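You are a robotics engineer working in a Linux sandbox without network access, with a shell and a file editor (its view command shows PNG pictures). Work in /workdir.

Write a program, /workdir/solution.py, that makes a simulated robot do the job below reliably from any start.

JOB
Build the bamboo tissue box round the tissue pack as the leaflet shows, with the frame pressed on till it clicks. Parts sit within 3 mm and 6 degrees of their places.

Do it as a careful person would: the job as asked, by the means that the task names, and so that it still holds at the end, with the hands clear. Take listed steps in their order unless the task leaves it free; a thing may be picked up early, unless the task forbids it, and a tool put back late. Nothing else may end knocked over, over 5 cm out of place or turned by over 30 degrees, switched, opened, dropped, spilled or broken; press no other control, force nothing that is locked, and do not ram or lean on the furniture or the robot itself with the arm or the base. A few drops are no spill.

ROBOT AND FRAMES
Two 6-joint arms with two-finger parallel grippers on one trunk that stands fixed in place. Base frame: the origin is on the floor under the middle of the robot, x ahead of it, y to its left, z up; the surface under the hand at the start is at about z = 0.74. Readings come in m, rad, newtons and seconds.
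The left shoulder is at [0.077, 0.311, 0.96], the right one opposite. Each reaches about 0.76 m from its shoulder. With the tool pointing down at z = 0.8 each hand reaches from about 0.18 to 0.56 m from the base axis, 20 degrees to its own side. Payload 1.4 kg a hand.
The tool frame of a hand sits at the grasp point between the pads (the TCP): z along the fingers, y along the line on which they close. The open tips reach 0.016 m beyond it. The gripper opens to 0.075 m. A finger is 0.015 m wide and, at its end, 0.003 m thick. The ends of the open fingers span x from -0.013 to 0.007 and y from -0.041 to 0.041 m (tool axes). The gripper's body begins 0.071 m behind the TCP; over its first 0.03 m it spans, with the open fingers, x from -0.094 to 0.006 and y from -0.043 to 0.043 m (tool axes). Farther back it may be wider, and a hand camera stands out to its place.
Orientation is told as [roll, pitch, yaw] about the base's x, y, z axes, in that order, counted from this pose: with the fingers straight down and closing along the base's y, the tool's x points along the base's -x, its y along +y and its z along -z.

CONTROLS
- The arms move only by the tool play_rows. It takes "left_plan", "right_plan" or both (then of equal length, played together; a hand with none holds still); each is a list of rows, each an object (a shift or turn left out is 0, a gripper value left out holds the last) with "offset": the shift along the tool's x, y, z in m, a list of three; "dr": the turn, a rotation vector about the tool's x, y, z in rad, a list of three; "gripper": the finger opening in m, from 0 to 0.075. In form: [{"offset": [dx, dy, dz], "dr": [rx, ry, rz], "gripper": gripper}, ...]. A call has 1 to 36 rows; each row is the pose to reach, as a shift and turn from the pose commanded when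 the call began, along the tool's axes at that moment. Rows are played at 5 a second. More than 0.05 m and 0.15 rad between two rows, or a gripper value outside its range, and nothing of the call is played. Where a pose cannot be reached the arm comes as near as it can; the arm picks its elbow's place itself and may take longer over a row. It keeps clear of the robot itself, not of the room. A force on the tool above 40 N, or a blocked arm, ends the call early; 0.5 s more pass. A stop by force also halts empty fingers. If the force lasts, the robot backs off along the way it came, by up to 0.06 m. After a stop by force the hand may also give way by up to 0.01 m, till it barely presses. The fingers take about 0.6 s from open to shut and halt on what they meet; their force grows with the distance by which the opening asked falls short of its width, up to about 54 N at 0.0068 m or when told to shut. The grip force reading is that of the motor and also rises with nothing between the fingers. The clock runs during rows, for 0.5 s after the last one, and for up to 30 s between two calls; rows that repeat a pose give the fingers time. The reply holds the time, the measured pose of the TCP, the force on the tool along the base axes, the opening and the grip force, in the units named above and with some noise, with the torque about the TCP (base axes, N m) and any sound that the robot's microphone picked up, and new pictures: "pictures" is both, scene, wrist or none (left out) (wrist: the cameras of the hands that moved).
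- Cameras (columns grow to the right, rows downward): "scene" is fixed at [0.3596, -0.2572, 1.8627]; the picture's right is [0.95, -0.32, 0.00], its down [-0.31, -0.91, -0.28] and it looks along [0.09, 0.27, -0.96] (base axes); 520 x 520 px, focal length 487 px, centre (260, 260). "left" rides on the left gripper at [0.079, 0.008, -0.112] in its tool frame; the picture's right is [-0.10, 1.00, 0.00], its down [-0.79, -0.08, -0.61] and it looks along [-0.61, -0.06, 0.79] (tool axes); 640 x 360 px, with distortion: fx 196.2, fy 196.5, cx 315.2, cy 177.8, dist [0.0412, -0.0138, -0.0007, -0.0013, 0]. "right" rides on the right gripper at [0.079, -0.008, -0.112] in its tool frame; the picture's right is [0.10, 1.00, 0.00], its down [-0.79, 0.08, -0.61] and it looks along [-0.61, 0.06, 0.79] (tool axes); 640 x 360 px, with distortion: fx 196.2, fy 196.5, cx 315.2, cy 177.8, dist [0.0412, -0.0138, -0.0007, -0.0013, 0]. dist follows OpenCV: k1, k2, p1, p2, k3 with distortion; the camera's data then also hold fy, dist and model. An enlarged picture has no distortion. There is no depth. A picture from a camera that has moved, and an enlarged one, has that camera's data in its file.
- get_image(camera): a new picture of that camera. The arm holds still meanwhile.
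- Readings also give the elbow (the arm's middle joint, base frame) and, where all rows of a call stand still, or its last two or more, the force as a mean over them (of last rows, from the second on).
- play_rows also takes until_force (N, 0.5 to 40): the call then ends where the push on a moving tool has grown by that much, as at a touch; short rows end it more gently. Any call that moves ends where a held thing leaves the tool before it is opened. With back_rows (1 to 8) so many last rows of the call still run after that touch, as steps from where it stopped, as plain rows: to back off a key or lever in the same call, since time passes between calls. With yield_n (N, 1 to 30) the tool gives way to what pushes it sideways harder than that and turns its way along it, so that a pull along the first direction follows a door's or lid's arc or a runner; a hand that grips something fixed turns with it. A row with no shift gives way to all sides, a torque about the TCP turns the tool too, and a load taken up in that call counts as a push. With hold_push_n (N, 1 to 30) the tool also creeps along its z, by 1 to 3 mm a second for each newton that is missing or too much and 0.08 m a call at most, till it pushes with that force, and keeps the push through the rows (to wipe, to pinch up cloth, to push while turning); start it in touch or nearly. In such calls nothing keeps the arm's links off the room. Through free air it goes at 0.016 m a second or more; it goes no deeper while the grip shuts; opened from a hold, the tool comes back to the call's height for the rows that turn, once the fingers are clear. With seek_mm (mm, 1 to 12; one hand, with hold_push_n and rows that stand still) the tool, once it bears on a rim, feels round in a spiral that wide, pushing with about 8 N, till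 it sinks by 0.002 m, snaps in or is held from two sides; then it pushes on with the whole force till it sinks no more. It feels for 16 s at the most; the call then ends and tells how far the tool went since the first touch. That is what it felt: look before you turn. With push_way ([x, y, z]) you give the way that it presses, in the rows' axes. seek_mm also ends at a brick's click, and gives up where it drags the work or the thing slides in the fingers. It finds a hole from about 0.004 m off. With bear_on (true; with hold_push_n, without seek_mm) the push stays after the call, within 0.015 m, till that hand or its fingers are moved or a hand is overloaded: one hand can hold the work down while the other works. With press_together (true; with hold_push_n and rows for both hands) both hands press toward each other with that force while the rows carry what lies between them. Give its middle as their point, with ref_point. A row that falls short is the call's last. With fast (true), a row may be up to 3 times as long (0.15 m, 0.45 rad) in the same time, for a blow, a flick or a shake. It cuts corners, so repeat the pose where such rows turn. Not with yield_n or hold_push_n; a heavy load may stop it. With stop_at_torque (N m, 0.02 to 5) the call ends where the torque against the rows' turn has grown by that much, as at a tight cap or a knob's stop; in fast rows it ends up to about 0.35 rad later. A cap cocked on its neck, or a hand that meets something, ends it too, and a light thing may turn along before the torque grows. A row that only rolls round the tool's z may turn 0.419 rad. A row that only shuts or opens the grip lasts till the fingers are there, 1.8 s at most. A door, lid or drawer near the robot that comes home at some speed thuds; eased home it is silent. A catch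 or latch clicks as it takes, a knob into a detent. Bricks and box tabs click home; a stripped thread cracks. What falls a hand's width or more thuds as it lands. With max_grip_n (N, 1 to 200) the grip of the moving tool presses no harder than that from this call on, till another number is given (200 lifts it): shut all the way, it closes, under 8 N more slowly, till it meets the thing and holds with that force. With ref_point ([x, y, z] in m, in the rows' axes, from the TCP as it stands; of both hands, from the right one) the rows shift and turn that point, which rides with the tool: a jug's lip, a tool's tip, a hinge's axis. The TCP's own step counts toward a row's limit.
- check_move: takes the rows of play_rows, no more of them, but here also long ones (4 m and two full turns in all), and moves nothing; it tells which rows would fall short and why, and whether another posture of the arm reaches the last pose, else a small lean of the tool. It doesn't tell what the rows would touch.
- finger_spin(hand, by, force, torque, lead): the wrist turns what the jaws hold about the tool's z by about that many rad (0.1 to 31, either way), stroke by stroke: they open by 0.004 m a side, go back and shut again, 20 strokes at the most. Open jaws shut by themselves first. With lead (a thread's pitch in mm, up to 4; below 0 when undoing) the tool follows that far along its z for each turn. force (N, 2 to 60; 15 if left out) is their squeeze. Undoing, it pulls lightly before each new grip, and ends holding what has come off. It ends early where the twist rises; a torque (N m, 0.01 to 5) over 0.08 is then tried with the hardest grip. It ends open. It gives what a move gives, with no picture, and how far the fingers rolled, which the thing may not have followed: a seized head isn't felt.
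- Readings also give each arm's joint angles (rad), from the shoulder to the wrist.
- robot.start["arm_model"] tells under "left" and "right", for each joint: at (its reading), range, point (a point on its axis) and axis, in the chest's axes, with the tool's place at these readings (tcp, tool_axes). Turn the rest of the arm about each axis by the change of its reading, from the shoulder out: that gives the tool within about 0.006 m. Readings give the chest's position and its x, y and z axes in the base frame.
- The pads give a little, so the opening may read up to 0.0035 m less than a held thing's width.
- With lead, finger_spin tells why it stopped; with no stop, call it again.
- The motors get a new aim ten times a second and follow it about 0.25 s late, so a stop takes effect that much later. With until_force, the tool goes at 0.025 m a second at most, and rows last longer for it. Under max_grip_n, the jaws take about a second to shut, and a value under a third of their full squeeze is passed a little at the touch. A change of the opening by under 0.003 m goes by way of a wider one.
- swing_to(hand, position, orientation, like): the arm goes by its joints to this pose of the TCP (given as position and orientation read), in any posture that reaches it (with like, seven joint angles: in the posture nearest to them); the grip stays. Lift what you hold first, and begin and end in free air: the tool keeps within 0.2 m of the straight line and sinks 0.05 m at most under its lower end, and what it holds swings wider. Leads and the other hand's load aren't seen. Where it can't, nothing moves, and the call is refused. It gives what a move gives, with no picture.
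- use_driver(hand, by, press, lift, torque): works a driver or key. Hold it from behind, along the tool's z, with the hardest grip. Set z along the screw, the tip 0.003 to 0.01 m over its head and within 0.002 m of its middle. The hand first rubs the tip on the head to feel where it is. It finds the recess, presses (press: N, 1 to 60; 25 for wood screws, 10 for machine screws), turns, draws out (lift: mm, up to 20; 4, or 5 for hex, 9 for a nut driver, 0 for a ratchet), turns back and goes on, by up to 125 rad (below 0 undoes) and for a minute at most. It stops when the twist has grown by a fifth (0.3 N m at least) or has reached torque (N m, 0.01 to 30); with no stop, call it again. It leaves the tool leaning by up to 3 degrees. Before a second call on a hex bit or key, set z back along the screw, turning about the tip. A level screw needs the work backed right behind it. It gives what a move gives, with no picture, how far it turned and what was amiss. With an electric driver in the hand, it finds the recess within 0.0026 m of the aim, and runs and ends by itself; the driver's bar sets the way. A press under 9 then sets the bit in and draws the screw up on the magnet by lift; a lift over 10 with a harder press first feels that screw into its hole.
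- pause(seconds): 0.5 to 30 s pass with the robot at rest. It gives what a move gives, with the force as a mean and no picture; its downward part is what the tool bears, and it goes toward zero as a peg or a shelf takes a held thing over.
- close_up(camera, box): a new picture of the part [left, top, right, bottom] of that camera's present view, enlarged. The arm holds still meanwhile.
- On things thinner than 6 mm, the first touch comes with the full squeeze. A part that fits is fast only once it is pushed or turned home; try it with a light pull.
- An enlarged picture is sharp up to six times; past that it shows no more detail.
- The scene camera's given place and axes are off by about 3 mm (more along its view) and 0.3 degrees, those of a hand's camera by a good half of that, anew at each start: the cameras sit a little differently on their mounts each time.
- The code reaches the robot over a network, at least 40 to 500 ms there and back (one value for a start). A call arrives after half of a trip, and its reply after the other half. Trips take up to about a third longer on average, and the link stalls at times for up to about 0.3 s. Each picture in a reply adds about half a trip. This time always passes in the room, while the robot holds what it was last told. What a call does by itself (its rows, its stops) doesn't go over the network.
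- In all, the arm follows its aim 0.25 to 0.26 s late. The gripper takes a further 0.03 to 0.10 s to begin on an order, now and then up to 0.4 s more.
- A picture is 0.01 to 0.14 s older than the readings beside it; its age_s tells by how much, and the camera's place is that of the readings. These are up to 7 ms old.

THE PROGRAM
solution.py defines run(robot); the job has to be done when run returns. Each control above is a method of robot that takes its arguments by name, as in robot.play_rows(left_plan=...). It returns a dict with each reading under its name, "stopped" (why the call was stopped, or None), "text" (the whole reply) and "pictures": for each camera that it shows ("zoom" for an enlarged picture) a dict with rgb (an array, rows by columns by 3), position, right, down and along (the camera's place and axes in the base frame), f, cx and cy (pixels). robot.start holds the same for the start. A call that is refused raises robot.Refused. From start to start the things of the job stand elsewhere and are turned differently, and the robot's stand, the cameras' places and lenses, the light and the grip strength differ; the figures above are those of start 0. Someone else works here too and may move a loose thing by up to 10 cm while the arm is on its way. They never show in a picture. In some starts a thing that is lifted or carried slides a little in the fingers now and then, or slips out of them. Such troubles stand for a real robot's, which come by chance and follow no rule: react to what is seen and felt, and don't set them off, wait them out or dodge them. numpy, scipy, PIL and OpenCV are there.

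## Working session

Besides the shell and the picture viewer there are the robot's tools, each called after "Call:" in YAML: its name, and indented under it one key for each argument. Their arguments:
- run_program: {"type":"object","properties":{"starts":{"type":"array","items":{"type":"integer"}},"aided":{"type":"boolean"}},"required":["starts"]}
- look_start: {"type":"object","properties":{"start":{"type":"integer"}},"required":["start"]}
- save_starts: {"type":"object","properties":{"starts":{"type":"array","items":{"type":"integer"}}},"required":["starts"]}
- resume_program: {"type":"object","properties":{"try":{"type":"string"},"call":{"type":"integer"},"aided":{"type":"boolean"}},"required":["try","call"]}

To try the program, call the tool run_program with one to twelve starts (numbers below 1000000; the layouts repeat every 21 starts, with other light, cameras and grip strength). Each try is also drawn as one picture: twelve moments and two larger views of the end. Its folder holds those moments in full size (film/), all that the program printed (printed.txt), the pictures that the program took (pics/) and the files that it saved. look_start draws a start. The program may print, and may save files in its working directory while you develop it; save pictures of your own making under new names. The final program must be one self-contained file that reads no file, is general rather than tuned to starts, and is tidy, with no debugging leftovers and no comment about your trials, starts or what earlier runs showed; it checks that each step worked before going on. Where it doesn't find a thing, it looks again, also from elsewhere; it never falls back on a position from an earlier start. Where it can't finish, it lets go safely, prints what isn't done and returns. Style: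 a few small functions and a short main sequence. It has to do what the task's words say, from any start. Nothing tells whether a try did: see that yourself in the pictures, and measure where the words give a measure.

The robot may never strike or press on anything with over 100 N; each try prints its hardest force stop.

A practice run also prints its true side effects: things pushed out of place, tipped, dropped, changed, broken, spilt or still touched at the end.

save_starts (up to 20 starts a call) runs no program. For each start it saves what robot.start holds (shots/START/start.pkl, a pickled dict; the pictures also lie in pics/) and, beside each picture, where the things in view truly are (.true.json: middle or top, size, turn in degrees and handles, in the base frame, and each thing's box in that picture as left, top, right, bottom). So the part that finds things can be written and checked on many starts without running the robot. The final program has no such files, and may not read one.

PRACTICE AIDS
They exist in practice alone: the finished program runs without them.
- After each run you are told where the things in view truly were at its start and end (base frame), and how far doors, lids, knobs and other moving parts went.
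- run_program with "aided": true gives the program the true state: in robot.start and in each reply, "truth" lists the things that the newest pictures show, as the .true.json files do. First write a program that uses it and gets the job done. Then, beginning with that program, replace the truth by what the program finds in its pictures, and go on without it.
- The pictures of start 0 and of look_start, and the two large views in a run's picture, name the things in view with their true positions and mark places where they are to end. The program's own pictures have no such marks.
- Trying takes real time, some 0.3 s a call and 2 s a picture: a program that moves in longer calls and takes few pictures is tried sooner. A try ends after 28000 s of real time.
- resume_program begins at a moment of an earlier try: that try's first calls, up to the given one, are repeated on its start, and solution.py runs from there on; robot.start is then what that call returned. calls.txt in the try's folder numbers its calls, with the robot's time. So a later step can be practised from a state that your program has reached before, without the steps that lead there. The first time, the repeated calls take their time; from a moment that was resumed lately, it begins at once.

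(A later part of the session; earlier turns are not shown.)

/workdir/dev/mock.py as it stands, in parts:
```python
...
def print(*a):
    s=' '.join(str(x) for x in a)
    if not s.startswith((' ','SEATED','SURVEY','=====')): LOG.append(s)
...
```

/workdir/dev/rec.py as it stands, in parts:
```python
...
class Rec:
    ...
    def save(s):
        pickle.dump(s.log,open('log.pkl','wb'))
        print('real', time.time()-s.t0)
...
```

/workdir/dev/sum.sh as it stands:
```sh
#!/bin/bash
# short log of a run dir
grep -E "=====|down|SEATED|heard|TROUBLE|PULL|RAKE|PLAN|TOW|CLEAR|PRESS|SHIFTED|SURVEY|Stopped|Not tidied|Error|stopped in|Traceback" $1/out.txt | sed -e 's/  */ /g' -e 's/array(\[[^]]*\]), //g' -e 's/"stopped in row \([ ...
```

Call:
run_program:
  starts: [51,31,54,45,25,32,34,35,26,48,39,40]
  aided: true

```text
start 51: the program ran to its end; ended at 872 s after 368 calls; force stops 0; side effects: none; picture: runs/024_start51/film.png
truly, at the start (base frame, m): floor board middle [0.519, 0.055, 0.751], turned -9.0 degrees; grooved post middle [0.39, 0.372, 0.794], turned -108.0 degrees; grooved post middle [0.373, 0.32, 0.794], turned -18.0 degrees; grooved post middle [0.356, 0.268, 0.794], turned -18.0 degrees; grooved post middle [0.339, 0.216, 0.794], turned 72.0 degrees; short panel middle [0.469, -0.148, 0.783], turned -93.0 degrees; short panel middle [0.511, -0.15, 0.783], turned -93.0 degrees; long panel middle [0.553, -0.152, 0.783], turned -93.0 degrees; long panel middle [0.595, -0.154, 0.783], turned -93.0 degrees; tissue pack middle [0.703, 0.236, 0.765], turned -89.0 degrees; press plate middle [0.669, 0.443, 0.745], turned 174.0 degrees; slotted lid middle [0.566, 0.249, 0.747], turned 65.0 degrees; box frame middle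 [0.486, -0.352, 0.746], turned -141.0 degrees; post stand middle [0.364, 0.294, 0.749], turned -108.0 degrees
truly, at the end (base frame, m): floor board middle [0.3, -0.002, 0.751], turned 45.0 degrees; grooved post middle [0.39, 0.372, 0.794], turned -108.0 degrees; grooved post middle [0.373, 0.32, 0.794], turned -18.0 degrees; grooved post middle [0.356, 0.268, 0.794], turned -18.0 degrees; grooved post middle [0.339, 0.216, 0.794], turned 72.0 degrees; short panel middle [0.469, -0.148, 0.783], turned -93.0 degrees; short panel middle [0.511, -0.15, 0.783], turned -93.0 degrees; long panel middle [0.553, -0.152, 0.783], turned -93.0 degrees; long panel middle [0.595, -0.154, 0.783], turned -93.0 degrees; tissue pack middle [0.312, -0.013, 0.786], turned 61.0 degrees; press plate middle [0.669, 0.443, 0.745], turned 174.0 degrees; slotted lid middle [0.566, 0.249, 0.747], turned 65.0 degrees; box frame middle [0.486, -0.352, 0.746], turned -141.0 degrees

start 31: the program ran to its end; ended at 1847 s after 736 calls; force stops 0; side effects: none; picture: runs/024_start31/film.png
truly, at the start (base frame, m): floor board middle [0.36, 0.062, 0.751], turned -177.0 degrees; grooved post middle [0.37, 0.327, 0.794], turned -65.0 degrees; grooved post middle [0.393, 0.277, 0.794], turned 25.0 degrees; grooved post middle [0.416, 0.227, 0.794], turned 25.0 degrees; grooved post middle [0.439, 0.177, 0.794], turned 115.0 degrees; short panel middle [0.452, -0.095, 0.783], turned -90.0 degrees; short panel middle [0.494, -0.095, 0.783], turned -90.0 degrees; long panel middle [0.536, -0.095, 0.783], turned -90.0 degrees; long panel middle [0.578, -0.095, 0.783], turned -90.0 degrees; tissue pack middle [0.6, 0.29, 0.765], turned -84.0 degrees; press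 plate middle [0.643, 0.446, 0.745], turned 46.0 degrees; slotted lid middle [0.552, 0.065, 0.747], turned -105.0 degrees; box frame middle [0.486, -0.279, 0.746], turned 83.0 degrees; panel rack middle [0.515, -0.095, 0.75], turned -90.0 degrees; post stand middle [0.405, 0.252, 0.749], turned -65.0 degrees
truly, at the end (base frame, m): floor board middle [0.297, 0.003, 0.751], turned -135.0 degrees; grooved post middle [0.287, -0.077, 0.792], turned -134.0 degrees; grooved post middle [0.377, 0.014, 0.792], turned -45.0 degrees; grooved post middle [0.308, 0.083, 0.792], turned 45.0 degrees; grooved post middle [0.217, -0.008, 0.792], turned 135.0 degrees; short panel middle [0.252, -0.042, 0.793], turned 135.0 degrees; short panel middle [0.342, 0.049, 0.793], turned 135.0 degrees; long panel middle [0.332, -0.031, 0.793], turned -135.0 degrees; long panel middle [0.263, 0.037, 0.793], turned -135.0 degrees; tissue pack middle [0.297, 0.003, 0.781], turned 45.0 degrees; press plate middle [0.297, 0.003, 0.811], turned 45.0 degrees; slotted lid middle [0.552, 0.065, 0.747], turned -105.0 degrees; box frame middle [0.294, 0.006, 0.845], turned 45.0 degrees

start 54: the program ran to its end; ended at 1639 s after 646 calls; force stops 0; side effects: none; picture: runs/024_start54/film.png
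truly, at the start (base frame, m): floor board middle [0.322, -0.024, 0.751], turned 163.0 degrees; grooved post middle [0.49, 0.313, 0.794], turned -75.0 degrees; grooved post middle [0.504, 0.26, 0.794], turned 15.0 degrees; grooved post middle [0.518, 0.206, 0.794], turned 15.0 degrees; grooved post middle [0.532, 0.153, 0.794], turned 105.0 degrees; short panel middle [0.488, -0.199, 0.783], turned -88.0 degrees; short panel middle [0.53, -0.197, 0.783], turned -88.0 degrees; long panel middle [0.572, -0.195, 0.783], turned -88.0 degrees; long panel middle [0.614, -0.194, 0.783], turned -88.0 degrees; tissue pack middle [0.665, 0.329, 0.765], turned 145.0 degrees; press plate middle [0.503, 0.452, 0.745], turned 81.0 degrees; slotted lid middle [0.621, 0.013, 0.747], turned -101.0 degrees; box frame middle [0.614, -0.364, 0.746], turned -84.0 degrees; post stand middle [0.511, 0.233, 0.749], turned -75.0 degrees
truly, at the end (base frame, m): floor board middle [0.302, 0.006, 0.751], turned -135.0 degrees; grooved post middle [0.291, -0.074, 0.792], turned -135.0 degrees; grooved post middle [0.382, 0.016, 0.792], turned -45.0 degrees; grooved post middle [0.312, 0.086, 0.792], turned 45.0 degrees; grooved post middle [0.222, -0.004, 0.792], turned 134.0 degrees; short panel middle [0.257, -0.04, 0.793], turned 135.0 degrees; short panel middle [0.348, 0.051, 0.793], turned 135.0 degrees; long panel middle [0.337, -0.029, 0.793], turned 45.0 degrees; long panel middle [0.267, 0.04, 0.793], turned 45.0 degrees; tissue pack middle [0.302, 0.007, 0.781], turned 45.0 degrees; press plate middle [0.3, 0.006, 0.811], turned 45.0 degrees; slotted lid middle [0.621, 0.013, 0.747], turned -101.0 degrees; box frame middle [0.302, 0.006, 0.837], turned -135.0 degrees

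start 45: the program ran to its end; ended at 558 s after 248 calls; force stops 0; side effects: none; picture: runs/024_start45/film.png
truly, at the start (base frame, m): floor board middle [0.401, 0.035, 0.751], turned 2.0 degrees; grooved post middle [0.443, 0.337, 0.794], turned -124.0 degrees; grooved post middle [0.413, 0.291, 0.794], turned -34.0 degrees; grooved post middle [0.382, 0.245, 0.794], turned -34.0 degrees; grooved post middle [0.352, 0.199, 0.794], turned 56.0 degrees; short panel middle [0.476, -0.187, 0.783], turned -98.0 degrees; short panel middle [0.517, -0.193, 0.783], turned -98.0 degrees; long panel middle [0.559, -0.199, 0.783], turned -98.0 degrees; long panel middle [0.6, -0.205, 0.783], turned -98.0 degrees; tissue pack middle [0.615, 0.457, 0.765], turned 98.0 degrees; press plate middle [0.586, 0.324, 0.745], turned 4.0 degrees; slotted lid middle [0.694, 0.028, 0.747], turned -40.0 degrees; box frame middle [0.527, -0.429, 0.746], turned 5.0 degrees; post stand middle [0.397, 0.268, 0.749], turned -124.0 degrees; panel rack middle [0.538, -0.196, 0.75], turned -98.0 degrees
truly, at the end (base frame, m): floor board middle [0.305, 0.006, 0.751], turned 45.0 degrees; grooved post middle [0.443, 0.337, 0.794], turned -124.0 degrees; grooved post middle [0.406, 0.279, 0.768], turned 64.0 degrees; grooved post middle [0.165, -0.058, 0.75], turned 175.0 degrees; grooved post middle [0.257, -0.04, 0.766], turned -132.0 degrees; short panel middle [0.421, -0.183, 0.742], turned -98.0 degrees; short panel middle [0.469, -0.186, 0.762], turned -91.0 degrees; long panel middle [0.532, -0.202, 0.797], turned -99.0 degrees; long panel middle [0.6, -0.205, 0.783], turned -98.0 degrees; tissue pack middle [0.305, 0.006, 0.781], turned -135.0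 degrees; press plate middle [0.586, 0.324, 0.745], turned 4.0 degrees; slotted lid middle [0.694, 0.028, 0.747], turned -40.0 degrees; box frame middle [0.527, -0.429, 0.746], turned 5.0 degrees

start 25: the program ran to its end; ended at 629 s after 268 calls; force stops 0; side effects: none; picture: runs/024_start25/film.png
truly, at the start (base frame, m): floor board middle [0.432, 0.122, 0.751], turned -53.0 degrees; grooved post middle [0.524, 0.434, 0.794], turned -84.0 degrees; grooved post middle [0.53, 0.38, 0.794], turned 6.0 degrees; grooved post middle [0.536, 0.325, 0.794], turned 6.0 degrees; grooved post middle [0.542, 0.27, 0.794], turned 96.0 degrees; short panel middle [0.558, -0.085, 0.783], turned -115.0 degrees; short panel middle [0.596, -0.103, 0.783], turned -115.0 degrees; long panel middle [0.634, -0.121, 0.783], turned -115.0 degrees; long panel middle [0.672, -0.139, 0.783], turned -115.0 degrees; tissue pack middle [0.394, 0.316, 0.765], turned -4.0 degrees; press plate middle [0.71, 0.482, 0.745], turned 139.0 degrees; slotted lid middle [0.631, 0.074, 0.747], turned -107.0 degrees; box frame middle [0.504, -0.316, 0.746], turned -98.0 degrees; post stand middle [0.533, 0.352, 0.749], turned -84.0 degrees
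truly, at the end (base frame, m): floor board middle [0.305, 0.001, 0.751], turned 45.0 degrees; grooved post middle [0.228, -0.094, 0.75], turned 97.0 degrees; grooved post middle [0.431, 0.057, 0.75], turned -45.0 degrees; grooved post middle [0.432, 0.337, 0.75], turned 86.0 degrees; grooved post middle [0.444, 0.281, 0.75], turned 44.0 degrees; short panel middle [0.499, -0.066, 0.742], turned -114.0 degrees; short panel middle [0.588, -0.107, 0.797], turned -115.0 degrees; long panel middle [0.55, -0.089, 0.797], turned -114.0 degrees; long panel middle [0.672, -0.138, 0.783], turned -115.0 degrees; tissue pack middle [0.305, 0.001, 0.781], turned 45.0 degrees; press plate middle [0.71, 0.482, 0.745], turned 139.0 degrees; slotted lid middle [0.631, 0.074, 0.747], turned -107.0 degrees; box frame middle [0.504, -0.316, 0.746], turned -98.0 degrees

start 32: the program ran to its end; ended at 557 s after 231 calls; force stops 1, the hardest at 46 N; side effects: none; picture: runs/024_start32/film.png
truly, at the start (base frame, m): floor board middle [0.372, 0.042, 0.751], turned 107.0 degrees; grooved post middle [0.398, 0.44, 0.794], turned -95.0 degrees; grooved post middle [0.393, 0.385, 0.794], turned -5.0 degrees; grooved post middle [0.388, 0.33, 0.794], turned -5.0 degrees; grooved post middle [0.384, 0.275, 0.794], turned 85.0 degrees; short panel middle [0.501, -0.084, 0.783], turned -85.0 degrees; short panel middle [0.543, -0.08, 0.783], turned -85.0 degrees; long panel middle [0.584, -0.076, 0.783], turned -85.0 degrees; long panel middle [0.626, -0.073, 0.783], turned -85.0 degrees; tissue pack middle [0.527, 0.404, 0.765], turned -11.0 degrees; press plate middle [0.686, 0.436, 0.745], turned 125.0 degrees; slotted lid middle [0.557, 0.188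, 0.747], turned -13.0 degrees; box frame middle [0.607, -0.268, 0.746], turned -162.0 degrees; post stand middle [0.391, 0.357, 0.749], turned -95.0 degrees
truly, at the end (base frame, m): floor board middle [0.305, -0.003, 0.751], turned -136.0 degrees; grooved post middle [0.398, 0.439, 0.794], turned -95.0 degrees; grooved post middle [0.394, 0.385, 0.794], turned -5.0 degrees; grooved post middle [0.287, -0.078, 0.802], turned -136.0 degrees; grooved post middle [0.301, -0.148, 0.75], turned 171.0 degrees; short panel middle [0.495, -0.089, 0.783], turned -85.0 degrees; short panel middle [0.517, -0.117, 0.793], turned -93.0 degrees; long panel middle [0.581, -0.077, 0.783], turned -85.0 degrees; long panel middle [0.623, -0.074, 0.783], turned -85.0 degrees; tissue pack middle [0.304, -0.004, 0.781], turned 45.0 degrees; press plate middle [0.686, 0.436, 0.745], turned 125.0 degrees; slotted lid middle [0.557, 0.188, 0.747], turned -13.0 degrees; box frame middle [0.607, -0.268, 0.746], turned -162.0 degrees

start 34: the program ran to its end; ended at 546 s after 231 calls; force stops 0; side effects: none; picture: runs/024_start34/film.png
truly, at the start (base frame, m): floor board middle [0.468, -0.092, 0.751], turned 14.0 degrees; grooved post middle [0.456, 0.193, 0.794], turned -58.0 degrees; grooved post middle [0.485, 0.146, 0.794], turned 32.0 degrees; grooved post middle [0.514, 0.099, 0.794], turned 32.0 degrees; grooved post middle [0.542, 0.052, 0.794], turned 122.0 degrees; short panel middle [0.435, -0.258, 0.783], turned -87.0 degrees; short panel middle [0.477, -0.255, 0.783], turned -87.0 degrees; long panel middle [0.519, -0.253, 0.783], turned -87.0 degrees; long panel middle [0.561, -0.251, 0.783], turned -87.0 degrees; tissue pack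 middle [0.383, 0.368, 0.765], turned 2.0 degrees; press plate middle [0.724, 0.08, 0.745], turned -92.0 degrees; slotted lid middle [0.71, 0.363, 0.747], turned -59.0 degrees; box frame middle [0.57, -0.418, 0.746], turned -15.0 degrees; panel rack middle [0.498, -0.254, 0.75], turned -87.0 degrees
truly, at the end (base frame, m): floor board middle [0.31, -0.005, 0.751], turned 45.0 degrees; grooved post middle [0.255, -0.101, 0.759], turned 45.0 degrees; grooved post middle [0.296, -0.216, 0.75], turned -67.0 degrees; grooved post middle [0.504, 0.105, 0.804], turned 32.0 degrees; grooved post middle [0.597, 0.027, 0.75], turned -170.0 degrees; short panel middle [0.435, -0.258, 0.783], turned -87.0 degrees; short panel middle [0.489, -0.305, 0.766], turned -94.0 degrees; long panel middle [0.514, -0.291, 0.762], turned -82.0 degrees; long panel middle [0.561, -0.252, 0.783], turned -87.0 degrees; tissue pack middle [0.311, -0.004, 0.781], turned 46.0 degrees; press plate middle [0.724, 0.08, 0.745], turned -92.0 degrees; slotted lid middle [0.71, 0.363, 0.747], turned -59.0 degrees; box frame middle [0.57, -0.418, 0.746], turned -15.0 degrees

start 35: the program ran to its end; ended at 528 s after 247 calls; force stops 0; side effects: none; picture: runs/024_start35/film.png
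truly, at the start (base frame, m): floor board middle [0.385, -0.03, 0.751], turned 101.0 degrees; grooved post middle [0.465, 0.427, 0.794], turned -90.0 degrees; grooved post middle [0.465, 0.372, 0.794], turned 0.0 degrees; grooved post middle [0.465, 0.317, 0.794], turned 0.0 degrees; grooved post middle [0.465, 0.262, 0.794], turned 90.0 degrees; short panel middle [0.537, -0.106, 0.783], turned -60.0 degrees; short panel middle [0.574, -0.085, 0.783], turned -60.0 degrees; long panel middle [0.61, -0.064, 0.783], turned -60.0 degrees; long panel middle [0.647, -0.043, 0.783], turned -60.0 degrees; tissue pack middle [0.422, 0.159, 0.765], turned 140.0 degrees; press plate middle [0.546, 0.309, 0.745], turned 88.0 degrees; slotted lid middle [0.649, 0.379, 0.747], turned -88.0 degrees; box frame middle [0.549, -0.305, 0.746], turned 20.0 degrees; post stand middle [0.465, 0.345, 0.749], turned -90.0 degrees; panel rack middle [0.592, -0.074, 0.75], turned -60.0 degrees
truly, at the end (base frame, m): floor board middle [0.293, 0.005, 0.751], turned 45.0 degrees; grooved post middle [0.303, 0.085, 0.792], turned 45.0 degrees; grooved post middle [0.278, 0.1, 0.75], turned -64.0 degrees; grooved post middle [0.454, 0.32, 0.804], turned 0.0 degrees; grooved post middle [0.534, 0.266, 0.761], turned 94.0 degrees; short panel middle [0.507, -0.12, 0.777], turned -60.0 degrees; short panel middle [0.588, -0.058, 0.793], turned -60.0 degrees; long panel middle [0.612, -0.063, 0.783], turned -60.0 degrees; long panel middle [0.647, -0.043, 0.783], turned -60.0 degrees; tissue pack middle [0.293, 0.006, 0.781], turned 45.0 degrees; press plate middle [0.546, 0.309, 0.745], turned 88.0 degrees; slotted lid middle [0.649, 0.379, 0.747], turned -88.0 degrees; box frame middle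 [0.549, -0.305, 0.746], turned 20.0 degrees

start 26: the program ran to its end; ended at 974 s after 400 calls; force stops 0; side effects: none; picture: runs/024_start26/film.png
truly, at the start (base frame, m): floor board middle [0.478, 0.133, 0.751], turned -118.0 degrees; grooved post middle [0.356, 0.436, 0.794], turned -65.0 degrees; grooved post middle [0.379, 0.386, 0.794], turned 25.0 degrees; grooved post middle [0.403, 0.336, 0.794], turned 25.0 degrees; grooved post middle [0.426, 0.286, 0.794], turned 115.0 degrees; short panel middle [0.515, -0.116, 0.783], turned -81.0 degrees; short panel middle [0.556, -0.11, 0.783], turned -81.0 degrees; long panel middle [0.598, -0.103, 0.783], turned -81.0 degrees; long panel middle [0.639, -0.097, 0.783], turned -81.0 degrees; tissue pack middle [0.634, 0.312, 0.765], turned -115.0 degrees; press plate middle [0.527, 0.406, 0.745], turned -102.0 degrees; slotted lid middle [0.664, 0.164, 0.747], turned 84.0 degrees; box frame middle [0.546, -0.289, 0.746], turned 7.0 degrees; post stand middle [0.391, 0.361, 0.749], turned -65.0 degrees
truly, at the end (base frame, m): floor board middle [0.299, 0.006, 0.751], turned -135.0 degrees; grooved post middle [0.29, -0.076, 0.793], turned -135.0 degrees; grooved post middle [0.382, 0.02, 0.793], turned -45.0 degrees; grooved post middle [0.309, 0.086, 0.792], turned 46.0 degrees; grooved post middle [0.219, -0.005, 0.792], turned 135.0 degrees; short panel middle [0.266, -0.028, 0.824], turned -53.0 degrees; short panel middle [0.29, -0.023, 0.833], turned -78.0 degrees; long panel middle [0.343, -0.023, 0.851], turned 48.0 degrees; long panel middle [0.49, -0.132, 0.762], turned -80.0 degrees; tissue pack middle [0.298, 0.005, 0.781], turned -135.0 degrees; press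 plate middle [0.298, 0.006, 0.811], turned -135.0 degrees; slotted lid middle [0.664, 0.164, 0.747], turned 84.0 degrees; box frame middle [0.546, -0.289, 0.746], turned 7.0 degrees

start 48: the program ran to its end; ended at 766 s after 337 calls; force stops 0; side effects: none; picture: runs/024_start48/film.png
truly, at the start (base frame, m): floor board middle [0.368, -0.034, 0.751], turned -152.0 degrees; grooved post middle [0.444, 0.27, 0.794], turned -103.0 degrees; grooved post middle [0.431, 0.217, 0.794], turned -13.0 degrees; grooved post middle [0.419, 0.163, 0.794], turned -13.0 degrees; grooved post middle [0.406, 0.11, 0.794], turned 77.0 degrees; short panel middle [0.412, -0.275, 0.783], turned -76.0 degrees; short panel middle [0.453, -0.265, 0.783], turned -76.0 degrees; long panel middle [0.493, -0.255, 0.783], turned -76.0 degrees; long panel middle [0.534, -0.245, 0.783], turned -76.0 degrees; tissue pack middle [0.645, 0.097, 0.765], turned 43.0 degrees; press plate middle [0.604, 0.245, 0.745], turned -12.0 degrees; slotted lid middle [0.623, -0.041, 0.747], turned -22.0 degrees; box frame middle [0.423, -0.499, 0.746], turned -74.0 degrees; panel rack middle [0.473, -0.26, 0.75], turned -76.0 degrees; post stand middle [0.425, 0.19, 0.749], turned -103.0 degrees
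truly, at the end (base frame, m): floor board middle [0.311, 0.004, 0.751], turned -135.0 degrees; grooved post middle [0.228, -0.004, 0.794], turned 135.0 degrees; grooved post middle [0.321, 0.084, 0.792], turned 46.0 degrees; grooved post middle [0.394, 0.017, 0.794], turned -45.0 degrees; grooved post middle [0.303, -0.08, 0.794], turned -135.0 degrees; short panel middle [0.266, -0.037, 0.804], turned 140.0 degrees; short panel middle [0.264, -0.044, 0.841], turned 129.0 degrees; long panel middle [0.35, -0.03, 0.842], turned 51.0 degrees; long panel middle [0.515, -0.256, 0.797], turned -77.0 degrees; tissue pack middle [0.31, 0.004, 0.781], turned 45.0 degrees; press plate middle [0.311, 0.004, 0.811], turned 45.0 degrees; slotted lid middle [0.623, -0.041, 0.747], turned -22.0 degrees; box frame middle [0.423, -0.499, 0.746], turned -74.0 degrees

start 39: the program ran to its end; ended at 694 s after 334 calls; force stops 0; side effects: none; picture: runs/024_start39/film.png
truly, at the start (base frame, m): floor board middle [0.46, 0.102, 0.751], turned 74.0 degrees; grooved post middle [0.496, 0.41, 0.794], turned -87.0 degrees; grooved post middle [0.499, 0.355, 0.794], turned 3.0 degrees; grooved post middle [0.502, 0.3, 0.794], turned 3.0 degrees; grooved post middle [0.506, 0.245, 0.794], turned 93.0 degrees; short panel middle [0.452, -0.095, 0.783], turned -90.0 degrees; short panel middle [0.494, -0.095, 0.783], turned -90.0 degrees; long panel middle [0.536, -0.095, 0.783], turned -90.0 degrees; long panel middle [0.578, -0.095, 0.783], turned -90.0 degrees; tissue pack middle [0.683, 0.307, 0.765], turned -19.0 degrees; press plate middle [0.609, 0.494, 0.745], turned 78.0 degrees; slotted lid middle [0.664, 0.147, 0.747], turned 69.0 degrees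; box frame middle [0.582, -0.296, 0.746], turned 143.0 degrees; post stand middle [0.501, 0.327, 0.749], turned -87.0 degrees; panel rack middle [0.515, -0.095, 0.75], turned -90.0 degrees
truly, at the end (base frame, m): floor board middle [0.308, 0.006, 0.751], turned 45.0 degrees; grooved post middle [0.295, -0.077, 0.793], turned -135.0 degrees; grooved post middle [0.391, 0.019, 0.793], turned -45.0 degrees; grooved post middle [0.318, 0.085, 0.792], turned 45.0 degrees; grooved post middle [0.227, -0.007, 0.793], turned 135.0 degrees; short panel middle [0.261, -0.042, 0.793], turned 134.0 degrees; short panel middle [0.251, -0.166, 0.742], turned -152.0 degrees; long panel middle [0.345, -0.03, 0.838], turned -126.0 degrees; long panel middle [0.475, -0.105, 0.762], turned -89.0 degrees; tissue pack middle [0.309, 0.008, 0.781], turned -135.0 degrees; press plate middle [0.308, 0.007, 0.811], turned -135.0 degrees; slotted lid middle [0.664, 0.147, 0.747], turned 69.0 degrees; box frame middle [0.582, -0.296, 0.746], turned 143.0 degrees

start 40: the program ran to its end; ended at 752 s after 419 calls; force stops 0; side effects: none; picture: runs/024_start40/film.png
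truly, at the start (base frame, m): floor board middle [0.613, 0.123, 0.751], turned 107.0 degrees; grooved post middle [0.472, 0.428, 0.794], turned -87.0 degrees; grooved post middle [0.475, 0.373, 0.794], turned 3.0 degrees; grooved post middle [0.478, 0.318, 0.794], turned 3.0 degrees; grooved post middle [0.481, 0.263, 0.794], turned 93.0 degrees; short panel middle [0.47, -0.077, 0.783], turned -93.0 degrees; short panel middle [0.512, -0.08, 0.783], turned -93.0 degrees; long panel middle [0.554, -0.083, 0.783], turned -93.0 degrees; long panel middle [0.596, -0.085, 0.783], turned -93.0 degrees; tissue pack middle [0.455, 0.154, 0.765], turned -134.0 degrees; press plate middle [0.342, 0.486, 0.745], turned -37.0 degrees; slotted lid middle [0.631, 0.406, 0.747], turned 112.0 degrees; box frame middle [0.44, -0.299, 0.746], turned 38.0 degrees; post stand middle [0.477, 0.346, 0.749], turned -87.0 degrees; panel rack middle [0.533, -0.081, 0.75], turned -93.0 degrees
truly, at the end (base frame, m): floor board middle [0.311, 0.001, 0.751], turned 45.0 degrees; grooved post middle [0.321, 0.081, 0.792], turned 45.0 degrees; grooved post middle [0.301, -0.079, 0.792], turned -135.0 degrees; grooved post middle [0.391, 0.012, 0.792], turned -45.0 degrees; grooved post middle [0.231, -0.01, 0.792], turned 135.0 degrees; short panel middle [0.448, 0.024, 0.753], turned -92.0 degrees; short panel middle [0.343, 0.03, 0.853], turned -45.0 degrees; long panel middle [0.461, -0.08, 0.797], turned -93.0 degrees; long panel middle [0.596, -0.085, 0.783], turned -94.0 degrees; tissue pack middle [0.311, 0.001, 0.781], turned 45.0 degrees; press plate middle [0.311, 0.001, 0.811], turned -135.0 degrees; slotted lid middle [0.631, 0.406, 0.747], turned 112.0 degrees; box frame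 middle [0.44, -0.299, 0.746], turned 38.0 degrees
```

```bash
cd /workdir; grep -h "RESULT" runs/024_start*/out.txt | cut -c1-220; for s in 51 31 54; do echo "## $s"; sed -i 's/^grep -E "=====|/grep -E "DROP|=====|/' dev/sum.sh; dev/sum.sh runs/024_start$s 110 | grep -A12 "DROP" | cut -c1-600; done
```

```text
RESULT post end [([0.228, -0.094, 0.75], 97.0, 90)]
RESULT post end [([0.228, -0.094, 0.75], 97.0, 90), ([0.431, 0.057, 0.75], -45.0, 90)]
RESULT post start [([0.228, -0.094, 0.75], 97.0, 90), ([0.431, 0.057, 0.75], -45.0, 90), ([0.432, 0.337, 0.75], 86.0, 90)]
RESULT post start [([0.228, -0.094, 0.75], 97.0, 90), ([0.431, 0.057, 0.75], -45.0, 90), ([0.432, 0.337, 0.75], 86.0, 90), ([0.444, 0.281, 0.75], 44.0, 90)]
RESULT short start [([0.545, -0.087, 0.797], -115.0, 0)]
RESULT short start [([0.588, -0.107, 0.797], -115.0, 0)]
RESULT long start [([0.55, -0.089, 0.797], -114.0, 0)]
RESULT short end [([0.266, -0.023, 0.825], -49.0, 91)]
RESULT short end [([0.267, -0.028, 0.825], -52.0, 96), ([0.29, -0.024, 0.831], -75.0, 109)]
RESULT long end [([0.343, -0.023, 0.851], 48.0, 21)]
RESULT long start [([0.343, -0.023, 0.851], 48.0, 21), ([0.49, -0.132, 0.762], -80.0, 90)]
RESULT post end [([0.301, -0.148, 0.75], 171.0, 90)]
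RESULT post end [([0.287, -0.078, 0.802], -136.0, 0), ([0.301, -0.148, 0.75], 171.0, 90)]
RESULT post start [([0.394, 0.385, 0.794], -5.0, 0), ([0.301, -0.148, 0.75], 171.0, 90)]
RESULT post start [([0.398, 0.439, 0.794], -95.0, 0), ([0.301, -0.148, 0.75], 171.0, 90)]
RESULT short start [([0.501, -0.086, 0.783], -85.0, 0)]
RESULT short start [([0.499, -0.086, 0.783], -85.0, 4), ([0.519, -0.117, 0.793], -90.0, 29)]
RESULT post end [([0.255, -0.101, 0.759], 45.0, 103)]
RESULT post end [([0.255, -0.101, 0.759], 45.0, 103), ([0.296, -0.216, 0.75], -67.0, 90)]
RESULT post start [([0.255, -0.101, 0.759], 45.0, 103), ([0.296, -0.216, 0.75], -67.0, 90), ([0.504, 0.105, 0.804], 32.0, 0)]
RESULT post start [([0.255, -0.101, 0.759], 45.0, 103), ([0.296, -0.216, 0.75], -67.0, 90), ([0.597, 0.027, 0.75], -170.0, 90)]
RESULT short start [([0.437, -0.257, 0.783], -87.0, 4)]
RESULT short start [([0.437, -0.257, 0.783], -87.0, 4), ([0.506, -0.256, 0.794], -87.0, 27)]
RESULT long start [([0.514, -0.291, 0.762], -82.0, 90)]
RESULT post end [([0.303, 0.085, 0.792], 45.0, 0)]
RESULT post end [([0.303, 0.085, 0.792], 45.0, 0), ([0.278, 0.1, 0.75], -64.0, 90)]
RESULT post start [([0.278, 0.1, 0.75], -64.0, 90), ([0.454, 0.32, 0.804], 0.0, 0)]
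RESULT post start [([0.278, 0.1, 0.75], -64.0, 90), ([0.534, 0.266, 0.761], 94.0, 92)]
RESULT short start []
RESULT short start [([0.588, -0.056, 0.793], -60.0, 31)]
RESULT short end [([0.263, -0.039, 0.793], 135.0, 0)]
RESULT short end [([0.264, -0.039, 0.793], 135.0, 0), ([0.251, -0.166, 0.742], -152.0, 90)]
RESULT long end [([0.345, -0.03, 0.838], -126.0, 35)]
RESULT long start [([0.345, -0.03, 0.838], -126.0, 35), ([0.475, -0.105, 0.762], -89.0, 90)]
RESULT short end [([0.442, 0.005, 0.756], -89.0, 69)]
RESULT short end [([0.442, 0.005, 0.756], -90.0, 69), ([0.343, 0.03, 0.853], -45.0, 0)]
RESULT long start [([0.461, -0.08, 0.797], -93.0, 0)]
RESULT post end [([0.257, -0.04, 0.766], -132.0, 90)]
RESULT post end [([0.165, -0.058, 0.75], 175.0, 90), ([0.257, -0.04, 0.766], -132.0, 90)]
RESULT post start [([0.406, 0.279, 0.768], 64.0, 90), ([0.165, -0.058, 0.75], 175.0, 90), ([0.257, -0.04, 0.766], -132.0, 90)]
RESULT post start [([0.443, 0.337, 0.794], -124.0, 0), ([0.406, 0.279, 0.768], 64.0, 90), ([0.165, -0.058, 0.75], 175.0, 90), ([0.257, -0.04, 0.766], -132.0, 90)]
RESULT short start [([0.421, -0.183, 0.742], -98.0, 90)]
RESULT short start [([0.421, -0.183, 0.742], -98.0, 90), ([0.469, -0.186, 0.762], -91.0, 90)]
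RESULT long start [([0.532, -0.202, 0.797], -99.0, 0)]
RESULT short end [([0.267, -0.038, 0.805], 140.0, 2)]
RESULT short end [([0.266, -0.037, 0.804], 140.0, 1), ([0.265, -0.043, 0.841], 130.0, 39)]
RESULT long end [([0.35, -0.03, 0.842], 51.0, 31)]
RESULT long start [([0.35, -0.03, 0.842], 51.0, 31), ([0.515, -0.256, 0.797], -77.0, 0)]
## 51
pack:   None None «PULL left [-49.5 -85.74 0. ] 0.8»   None None «PULL left [-66.47 -66.47 0. ] 0.75»   None None «PULL left [-94. 0. 0.] 0.75»   ('left', 0.16, 0.4) None «DROP pack end» « #131 t323.6 play_ l n1 [0.2961, 0.0029, 0.9149] F [1.0, -0.5, -0.2] gap 0.0618 0.0 ['heard: thud']» «TROUBLE the pack slipped out» «SURVEY missing ['pack']» «SURVEY missing ['pack']» «SURVEY missing ['pack']» «SURVEY missing ['pack']» «SURVEY missing ['pack']» «SURVEY missing ['pack']» «SURVEY missing ['pack']» «SURVEY missing ['pack']» 
pack:   ('left', 0.0, 0.0) None «TROUBLE the pack is not where it was» «SURVEY missing ['pack']» «SURVEY missing ['pack']» «SURVEY missing ['pack']» «SURVEY missing ['pack']» «SURVEY missing ['pack']» «SURVEY missing ['pack']» «SURVEY missing ['pack']» «SURVEY missing ['pack']» 
pack:   ('left', 0.0, 0.0) None «TROUBLE the pack is not where it was» «SURVEY missing ['pack']» «SURVEY missing ['pack']» «SURVEY missing ['pack']» «SURVEY missing ['pack']» «SURVEY missing ['pack']» «SURVEY missing ['pack']» «SURVEY missing ['pack']» «SURVEY missing ['pack']» 
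pack:   ('left', 0.0, 0.0) None «TROUBLE the pack is not where it was» «SURVEY missing ['pack']» «SURVEY missing ['pack']» «SURVEY missing ['pack']» «SURVEY missing ['pack']» «SURVEY missing ['pack']» «SURVEY missing ['pack']» «SURVEY missing ['pack']» «SURVEY missing ['pack']» 
pack:   ('left', 0.0, 0.0) None «TROUBLE the pack is not where it was» «Stopped, as the pack is not where it was. Not done: set the tissue pack, plug in the posts, lay the press plat» 
## 31
pack:   None None «PULL left [-45.9 26.5 0. ] 0.55»   ('left', 0.95, 0.0) ('left', 0.95, 0.0)   ('left', 0.0, 0.0) None «DROP pack end» « #139 t349.1 play_ l n1 [0.2933, -0.0022, 0.9175] F [-0.3, 0.7, -0.2] gap 0.0616 0.1 ['heard: thud']» «TROUBLE the pack slipped out» «SURVEY missing ['pack']» «SURVEY missing ['pack']» «SURVEY missing ['pack']» «SURVEY missing ['pack']» «SURVEY missing []» 
pack:   ('left', 0.0, 0.0) None «SHIFTED pack» -1/-0.8 -2/-1.3 S  True [ 0.7 0.5 -1.2 -0. -0.5 0.1] 
post:   ('left', 0.0, 0.0) None 3/3.2 -2/0.3 S  True [ 0.4 -0.4 -0.3 -0.7 0.5 -0.2] 
post:   ('left', 0.0, 0.0) None 3/3.8 -2/0.2 S  True [ 0.6 -0.2 0.4 -0.4 -0.5 -0. ] 
post:   ('left', 0.0, 0.0) None 3/8.0 3/8.1 3/5.2 -2/-0.7 S  True [ 1. -0.1 -1.6 -0.1 -0.1 -0.1] 
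post:   ('left', 0.0, 0.0) None 3/3.1 -2/-0.1 S  True [-0.2 0.8 0.2 -0.1 -0.1 -0.4] 
plate:   ('left', 0.49, 0.7) None «DROP plate end» «TROUBLE the plate slipped out» «SURVEY missing []» 
plate:   ('left', 0.0, 0.0) None -2/-0.2 -2/-0.2 S  True [ 0.8 0.4 -0.4 -0.1 -0.2 -0. ] 
short:   ('right', 0.0, 0.0) None 69/68.8 -2/-1.0 S  True [ 0.5 -1. 0.4 0.4 -0. -0.1] 
short:   ('right', 0.04, 0.0) None 69/70.5 -2/-0.0 S  True [-0. -0.9 0.4 0.3 -0. 0.2] 
long:   ('right', 0.16, 0.4) None 69/69.9 -2/-0.6 S  True [-0. 0.6 0. -0.3 -0.1 -0.2] 
long:   None ('right', 1.01, 0.8) 8/8.2 -2/-0.5 S  True [ 2.7 -0.4 2.8 -0.6 0.6 0.5]   ('right', 0.0, 0.0) None 69/69.6 -2/0.6 S  True [ 1.3 -0.3 0.5 0.1 0.6 0. ] 
frame:   ('right', 0.0, 0.0) None «DROP frame end» «TROUBLE the frame slipped out» «SURVEY missing ['frame', 'board']» «SURVEY missing ['frame', 'board']» «SURVEY missing ['frame', 'board']» «SURVEY missing ['frame', 'board']» «SURVEY missing ['frame', 'board']» «SURVEY missing ['frame', 'board']» «SURVEY missing ['frame', 'board']» «SURVEY missing ['frame', 'board']» 
frame:   None None «TROUBLE the frame is out of reach» «SURVEY missing ['frame', 'board']» «SURVEY missing ['frame', 'board']» «SURVEY missing ['frame', 'board']» «SURVEY missing ['frame', 'board']» «SURVEY missing ['frame', 'board']» «SURVEY missing ['frame', 'board']» «SURVEY missing ['frame', 'board']» «SURVEY missing ['frame', 'board']» 
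frame:   None None «TROUBLE the frame is out of reach» «SURVEY missing ['frame', 'board']» «SURVEY missing ['frame', 'board']» «SURVEY missing ['frame', 'board']» «SURVEY missing ['frame', 'board']» «SURVEY missing ['frame', 'board']» «SURVEY missing ['frame', 'board']» «SURVEY missing ['frame', 'board']» «SURVEY missing ['frame', 'board']» 
frame:   None None «TROUBLE the frame is out of reach» «SURVEY missing ['frame', 'board']» «SURVEY missing ['frame', 'board']» «SURVEY missing ['frame', 'board']» «SURVEY missing ['frame', 'board']» «SURVEY missing ['frame', 'board']» «SURVEY missing ['frame', 'board']» «SURVEY missing ['frame', 'board']» «SURVEY missing ['frame', 'board']» 
frame:   None None «TROUBLE the frame is out of reach» «Stopped, as the frame is out of reach. Not done: set the frame, press the frame home, set the lid.» 
## 54
pack:   ('left', 0.49, 0.7) None «DROP pack start» « #86 t229.2 play_ l n1 [0.6635, 0.3355, 0.9198] F [-4.2, -1.0, 0.2] gap 0.0618 0.1 ['heard: thud']» «TROUBLE the pack slipped out» «SURVEY missing []» 
pack:   ('left', 0.49, 0.7) None -1/-0.1 -2/-0.2 S  True [-0.2 -0.3 -0.6 0. 0.1 0.1] 
post:   ('left', 0.0, 0.0) None 3/4.8 -2/0.4 S  True [ 0. -0.1 0.4 -0.5 0.3 0.6] 
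post:   ('left', 0.0, 0.0) None 3/4.4 -2/0.0 S  True [ 0.1 -0.7 -1. -0.3 -0.1 0.4] 
post:   ('left', 0.0, 0.0) None 3/3.7 -2/0.8 S  True [ 0.7 1.3 3.5 0.3 -0.8 -0.3] 
post:   ('left', 0.04, 0.2) None 3/3.2 -2/0.5 S  True [-0.7 1.2 0.1 -0.2 -0. -0.2] 
plate:   ('left', 0.0, 0.0) None «DROP plate end» «TROUBLE the plate slipped out» «SURVEY missing ['plate']» «SURVEY missing ['plate']» «SURVEY missing []» 
plate:   ('left', 0.0, 0.0) None -2/-0.2 -2/-0.1 S  True [-0.9 0.5 0. 0.1 0.4 -0.1] 
short:   ('right', 0.0, 0.0) None 69/69.5 -2/0.2 S  True [-0.3 1.1 0.8 -0.1 -0.1 -0.5] 
short:   ('right', 0.0, 0.0) None 69/68.4 -2/-0.6 S  True [ 0.1 1. 0.4 -0.1 0. -0.4] 
long:   ('right', 0.41, 0.0) None 69/69.4 -2/-0.4 S  True [-0.2 -0.5 -0.3 0.2 0. 0. ] 
long:   None None «TOW right [-60. 0. 0. 0. 0. 0.]»   ('right', 0.13, 0.0) None 69/68.8 -2/0.7 S  True [ 0.4 -0.3 0.1 0.1 0.1 0.2] 
frame:   ('right', 0.0, 0.0) None «DROP frame end» «TROUBLE the frame slipped out» «SURVEY missing ['board']» «SURVEY missing ['board']» «SURVEY missing ['board']» «SURVEY missing ['board']» «SURVEY missing ['board']» «SURVEY missing ['board']» «SURVEY missing ['board']» «SURVEY missing ['board']» 
frame:   None None «TROUBLE the frame is out of reach» «SURVEY missing ['board']» «SURVEY missing ['board']» «SURVEY missing ['board']» «SURVEY missing ['board']» «SURVEY missing ['board']» «SURVEY missing ['board']» «SURVEY missing ['board']» «SURVEY missing ['board']» 
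frame:   None None «TROUBLE the frame is out of reach» «SURVEY missing ['board']» «SURVEY missing ['board']» «SURVEY missing ['board']» «SURVEY missing ['board']» «SURVEY missing ['board']» «SURVEY missing ['board']» «SURVEY missing ['board']» «SURVEY missing ['board']» 
frame:   None None «TROUBLE the frame is out of reach» «SURVEY missing ['board']» «SURVEY missing ['board']» «SURVEY missing ['board']» «SURVEY missing ['board']» «SURVEY missing ['board']» «SURVEY missing ['board']» «SURVEY missing ['board']» «SURVEY missing ['board']» 
frame:   None None «TROUBLE the frame is out of reach» «Stopped, as the frame is out of reach. Not done: set the frame, press the frame home, set the lid.» «TOW back right [54.3 -0.4 0. 0. 0. 0. ]» « #634 t1615.2 play_ r n6 {'until_force': 12} [0.4284, -0.1936, 0.7777] F [1.4, 1.4, 3.4] gap 0.0158 0.0 [STOP6» « #635 t1616.7 play_ r n2 {'until_force': 12} [0.4285, -0.194, 0.7776] F [-0.6, 0.3, 2.4] gap 0.0158 0.0 [STOP2» 
```

```bash
cd /workdir && python3 - <<'E'
from PIL import Image
import glob
fs=sorted(glob.glob('runs/024_start*/drop_*post*.png'))[:20]
print(fs)
W=Image.new('RGB',(5*380,4*380))
for i,f in enumerate(fs):
    im=Image.open(f); w,h=im.size; W.paste(im.crop((w//8,h//8,w*7//8,h*7//8)).resize((380,380)),(i%5*380,i//5*380))
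W.save('/tmp/dp.png'); print(im.size)
E
```

```text
['runs/024_start25/drop_0_post_end.png', 'runs/024_start25/drop_1_post_end.png', 'runs/024_start25/drop_2_post_start.png', 'runs/024_start25/drop_3_post_start.png', 'runs/024_start32/drop_0_post_end.png', 'runs/024_start32/drop_1_post_end.png', 'runs/024_start32/drop_2_post_start.png', 'runs/024_start32/drop_3_post_start.png', 'runs/024_start34/drop_0_post_end.png', 'runs/024_start34/drop_1_post_end.png', 'runs/024_start34/drop_2_post_start.png', 'runs/024_start34/drop_3_post_start.png', 'runs/024_start35/drop_0_post_end.png', 'runs/024_start35/drop_1_post_end.png', 'runs/024_start35/drop_2_post_start.png', 'runs/024_start35/drop_3_post_start.png', 'runs/024_start45/drop_0_post_end.png', 'runs/024_start45/drop_1_post_end.png', 'runs/024_start45/drop_2_post_start.png', 'runs/024_start45/drop_3_post_start.png']
(520, 520)
```

View /tmp/dp.png

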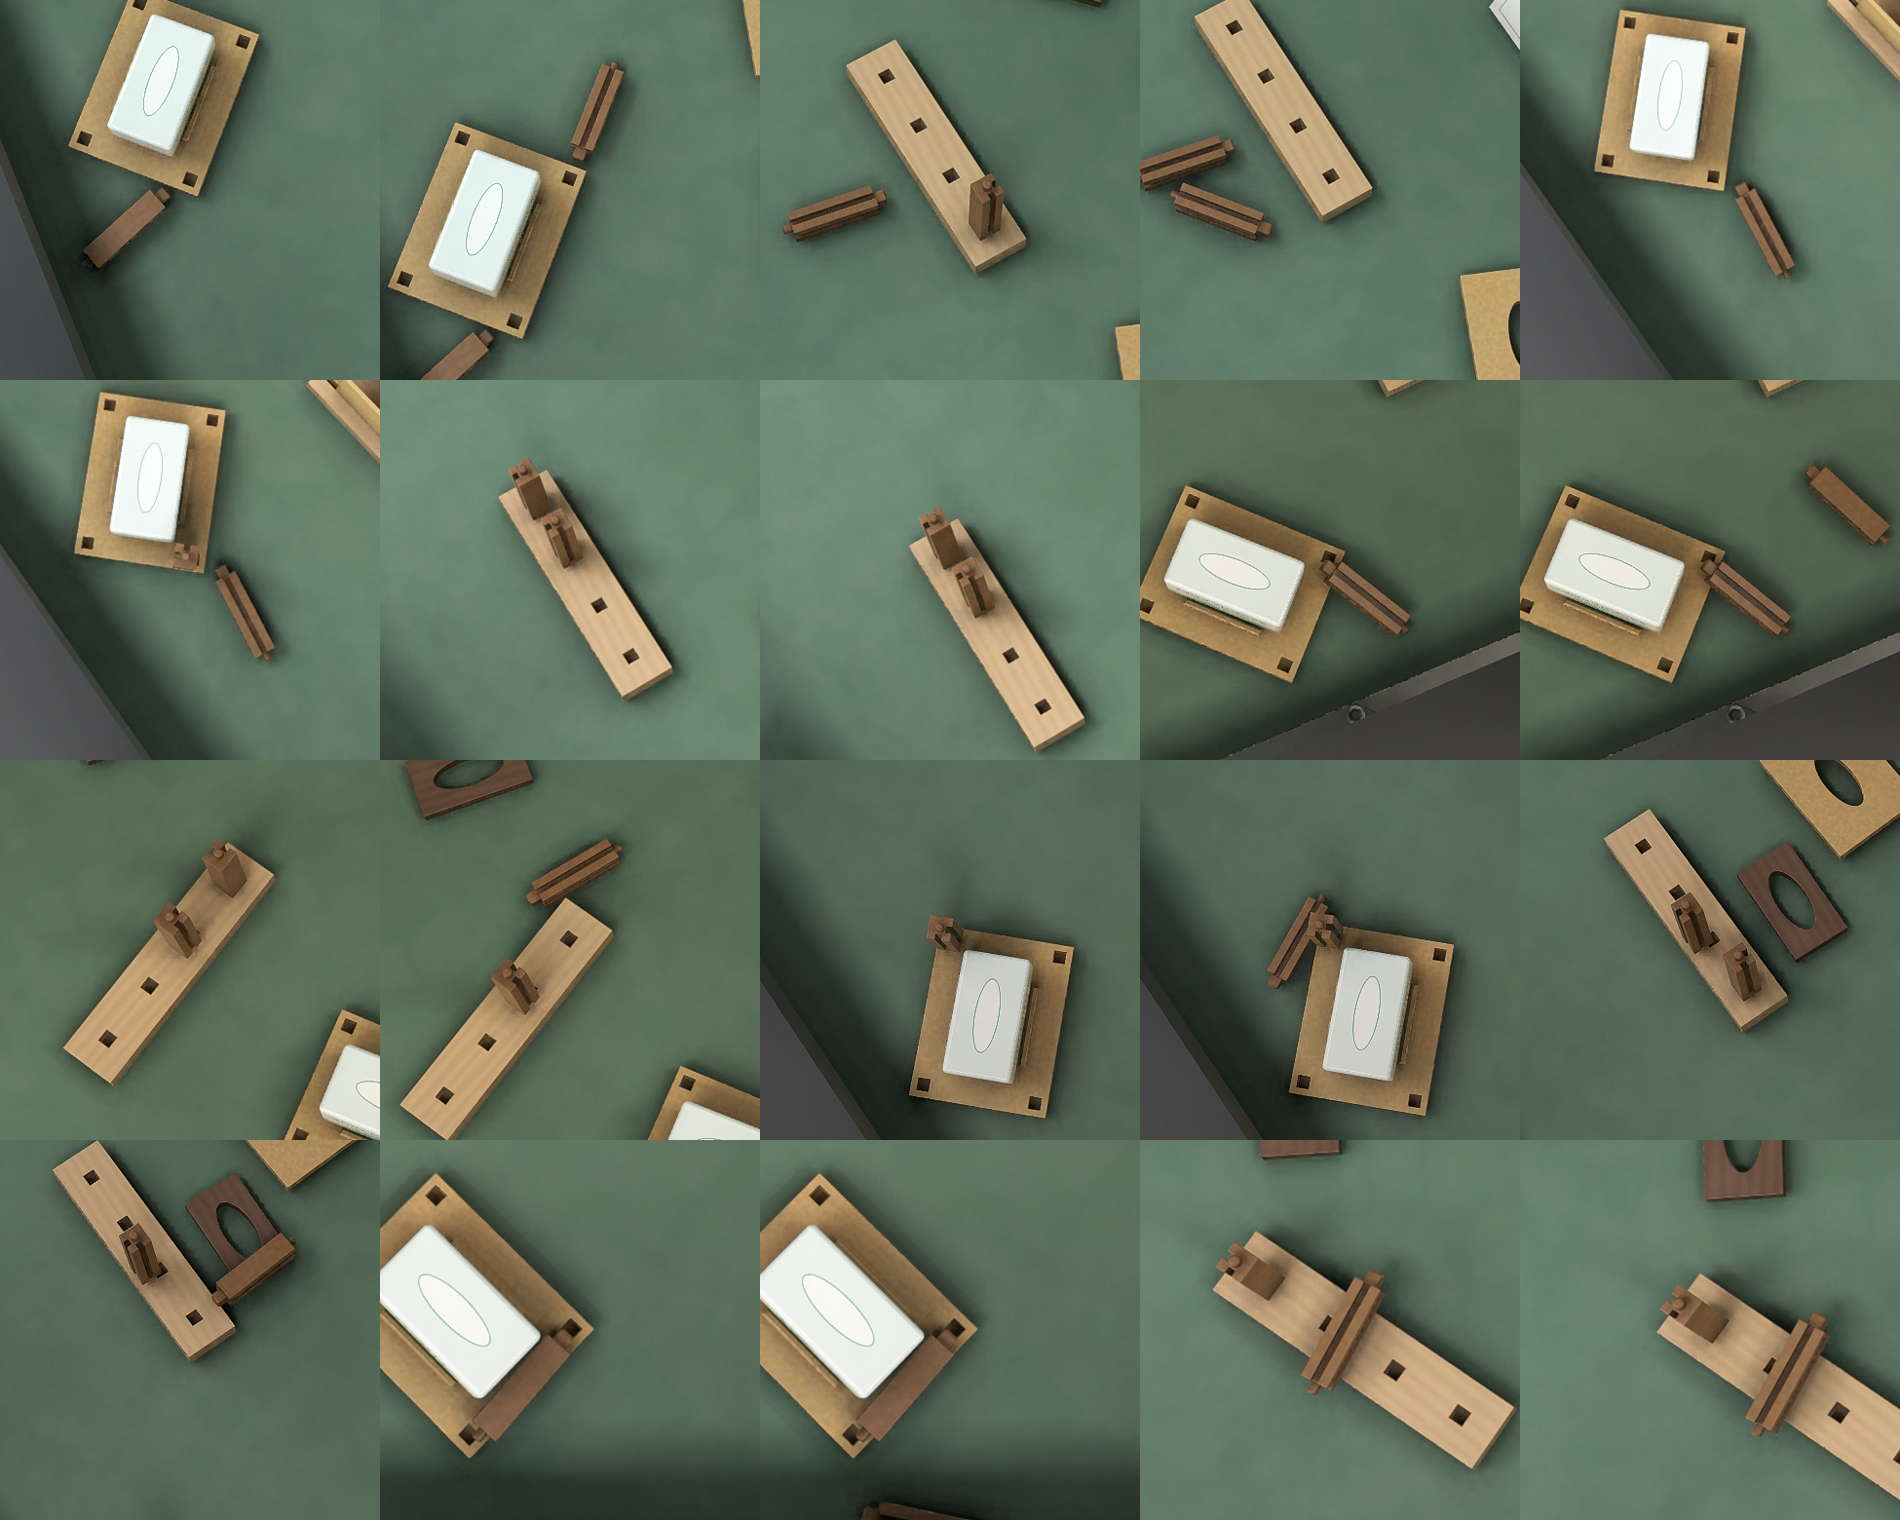

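```bash
cd /workdir && python3 - <<'E'
from PIL import Image
import glob
fs=sorted(glob.glob('runs/024_start*/drop_*short*.png')+glob.glob('runs/024_start*/drop_*long*.png'))
print(len(fs),[f[14:-4] for f in fs])
W=Image.new('RGB',(6*300,5*300))
for i,f in enumerate(fs[:30]):
    im=Image.open(f); w,h=im.size; W.paste(im.crop((w//7,h//7,w*6//7,h*6//7)).resize((300,300)),(i%6*300,i//6*300))
W.save('/tmp/dp.jpg',quality=85)
E
grep -A3 "DROP frame" runs/024_start54/out.txt | cut -c1-200; grep -A14 "DROP frame" runs/024_start54/out.txt | grep TRUTH;  grep -A14 "DROP pack" runs/024_start{51,31}/out.txt | grep -o "pack\[[^]]*\][^ ]*"; ls runs/024_start51/pics | sed -n '40,60p'
```

```text
28 ['25/drop_4_short_start', '25/drop_5_short_start', '25/drop_6_long_start', '26/drop_0_short_end', '26/drop_1_short_end', '26/drop_2_long_end', '26/drop_3_long_start', '32/drop_4_short_start', '32/drop_5_short_start', '34/drop_4_short_start', '34/drop_5_short_start', '34/drop_6_long_start', '35/drop_4_short_start', '35/drop_5_short_start', '39/drop_0_short_end', '39/drop_1_short_end', '39/drop_2_long_end', '39/drop_3_long_start', '40/drop_0_short_end', '40/drop_1_short_end', '40/drop_3_long_start', '45/drop_4_short_start', '45/drop_5_short_start', '45/drop_6_long_start', '48/drop_0_short_end', '48/drop_1_short_end', '48/drop_2_long_end', '48/drop_3_long_start']
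DROP frame end
    #413 t929.0 play_ r n33  [0.263, 0.0511, 0.8969] F [1.4, 2.0, -1.2] gap 0.0202 57.6 
    #414 t930.1 play_ r n1  [0.2628, 0.0509, 0.8972] F [1.3, 2.6, 0.4] gap 0.0253 0.0 
    #416 t932.5 play_ r n1  [0.2628, 0.0515, 0.8977] F [1.1, 2.4, 0.7] gap 0.0 42.1 
TRUTH board[302   6 751]y-1350t0 post[291 -74 792]y-1350t0 post[382  16 792]y-450t0 post[312  86 792]y450t0 post[222  -4 792]y1340t0 short[257 -40 793]y1350t0 short[348  51 793]y1350t0 long[337 -29 793]y450t0 long[267  40 793]y450t0 pack[302   7 781]y450t0 plate[300   6 811]y450t0 lid[621  13 747]y-1010t0 frame[302   6 837]y-1350t0
pack[312 -13 786]y610t6
pack[303   9 781]y430t0
048_zoom.png
052_zoom.json
052_zoom.png
056_zoom.json
056_zoom.png
060_zoom.json
060_zoom.png
064_zoom.json
064_zoom.png
070_zoom.json
070_zoom.png
073_zoom.json
073_zoom.png
080_zoom.json
080_zoom.png
084_zoom.json
084_zoom.png
091_zoom.json
091_zoom.png
099_zoom.json
099_zoom.png
```

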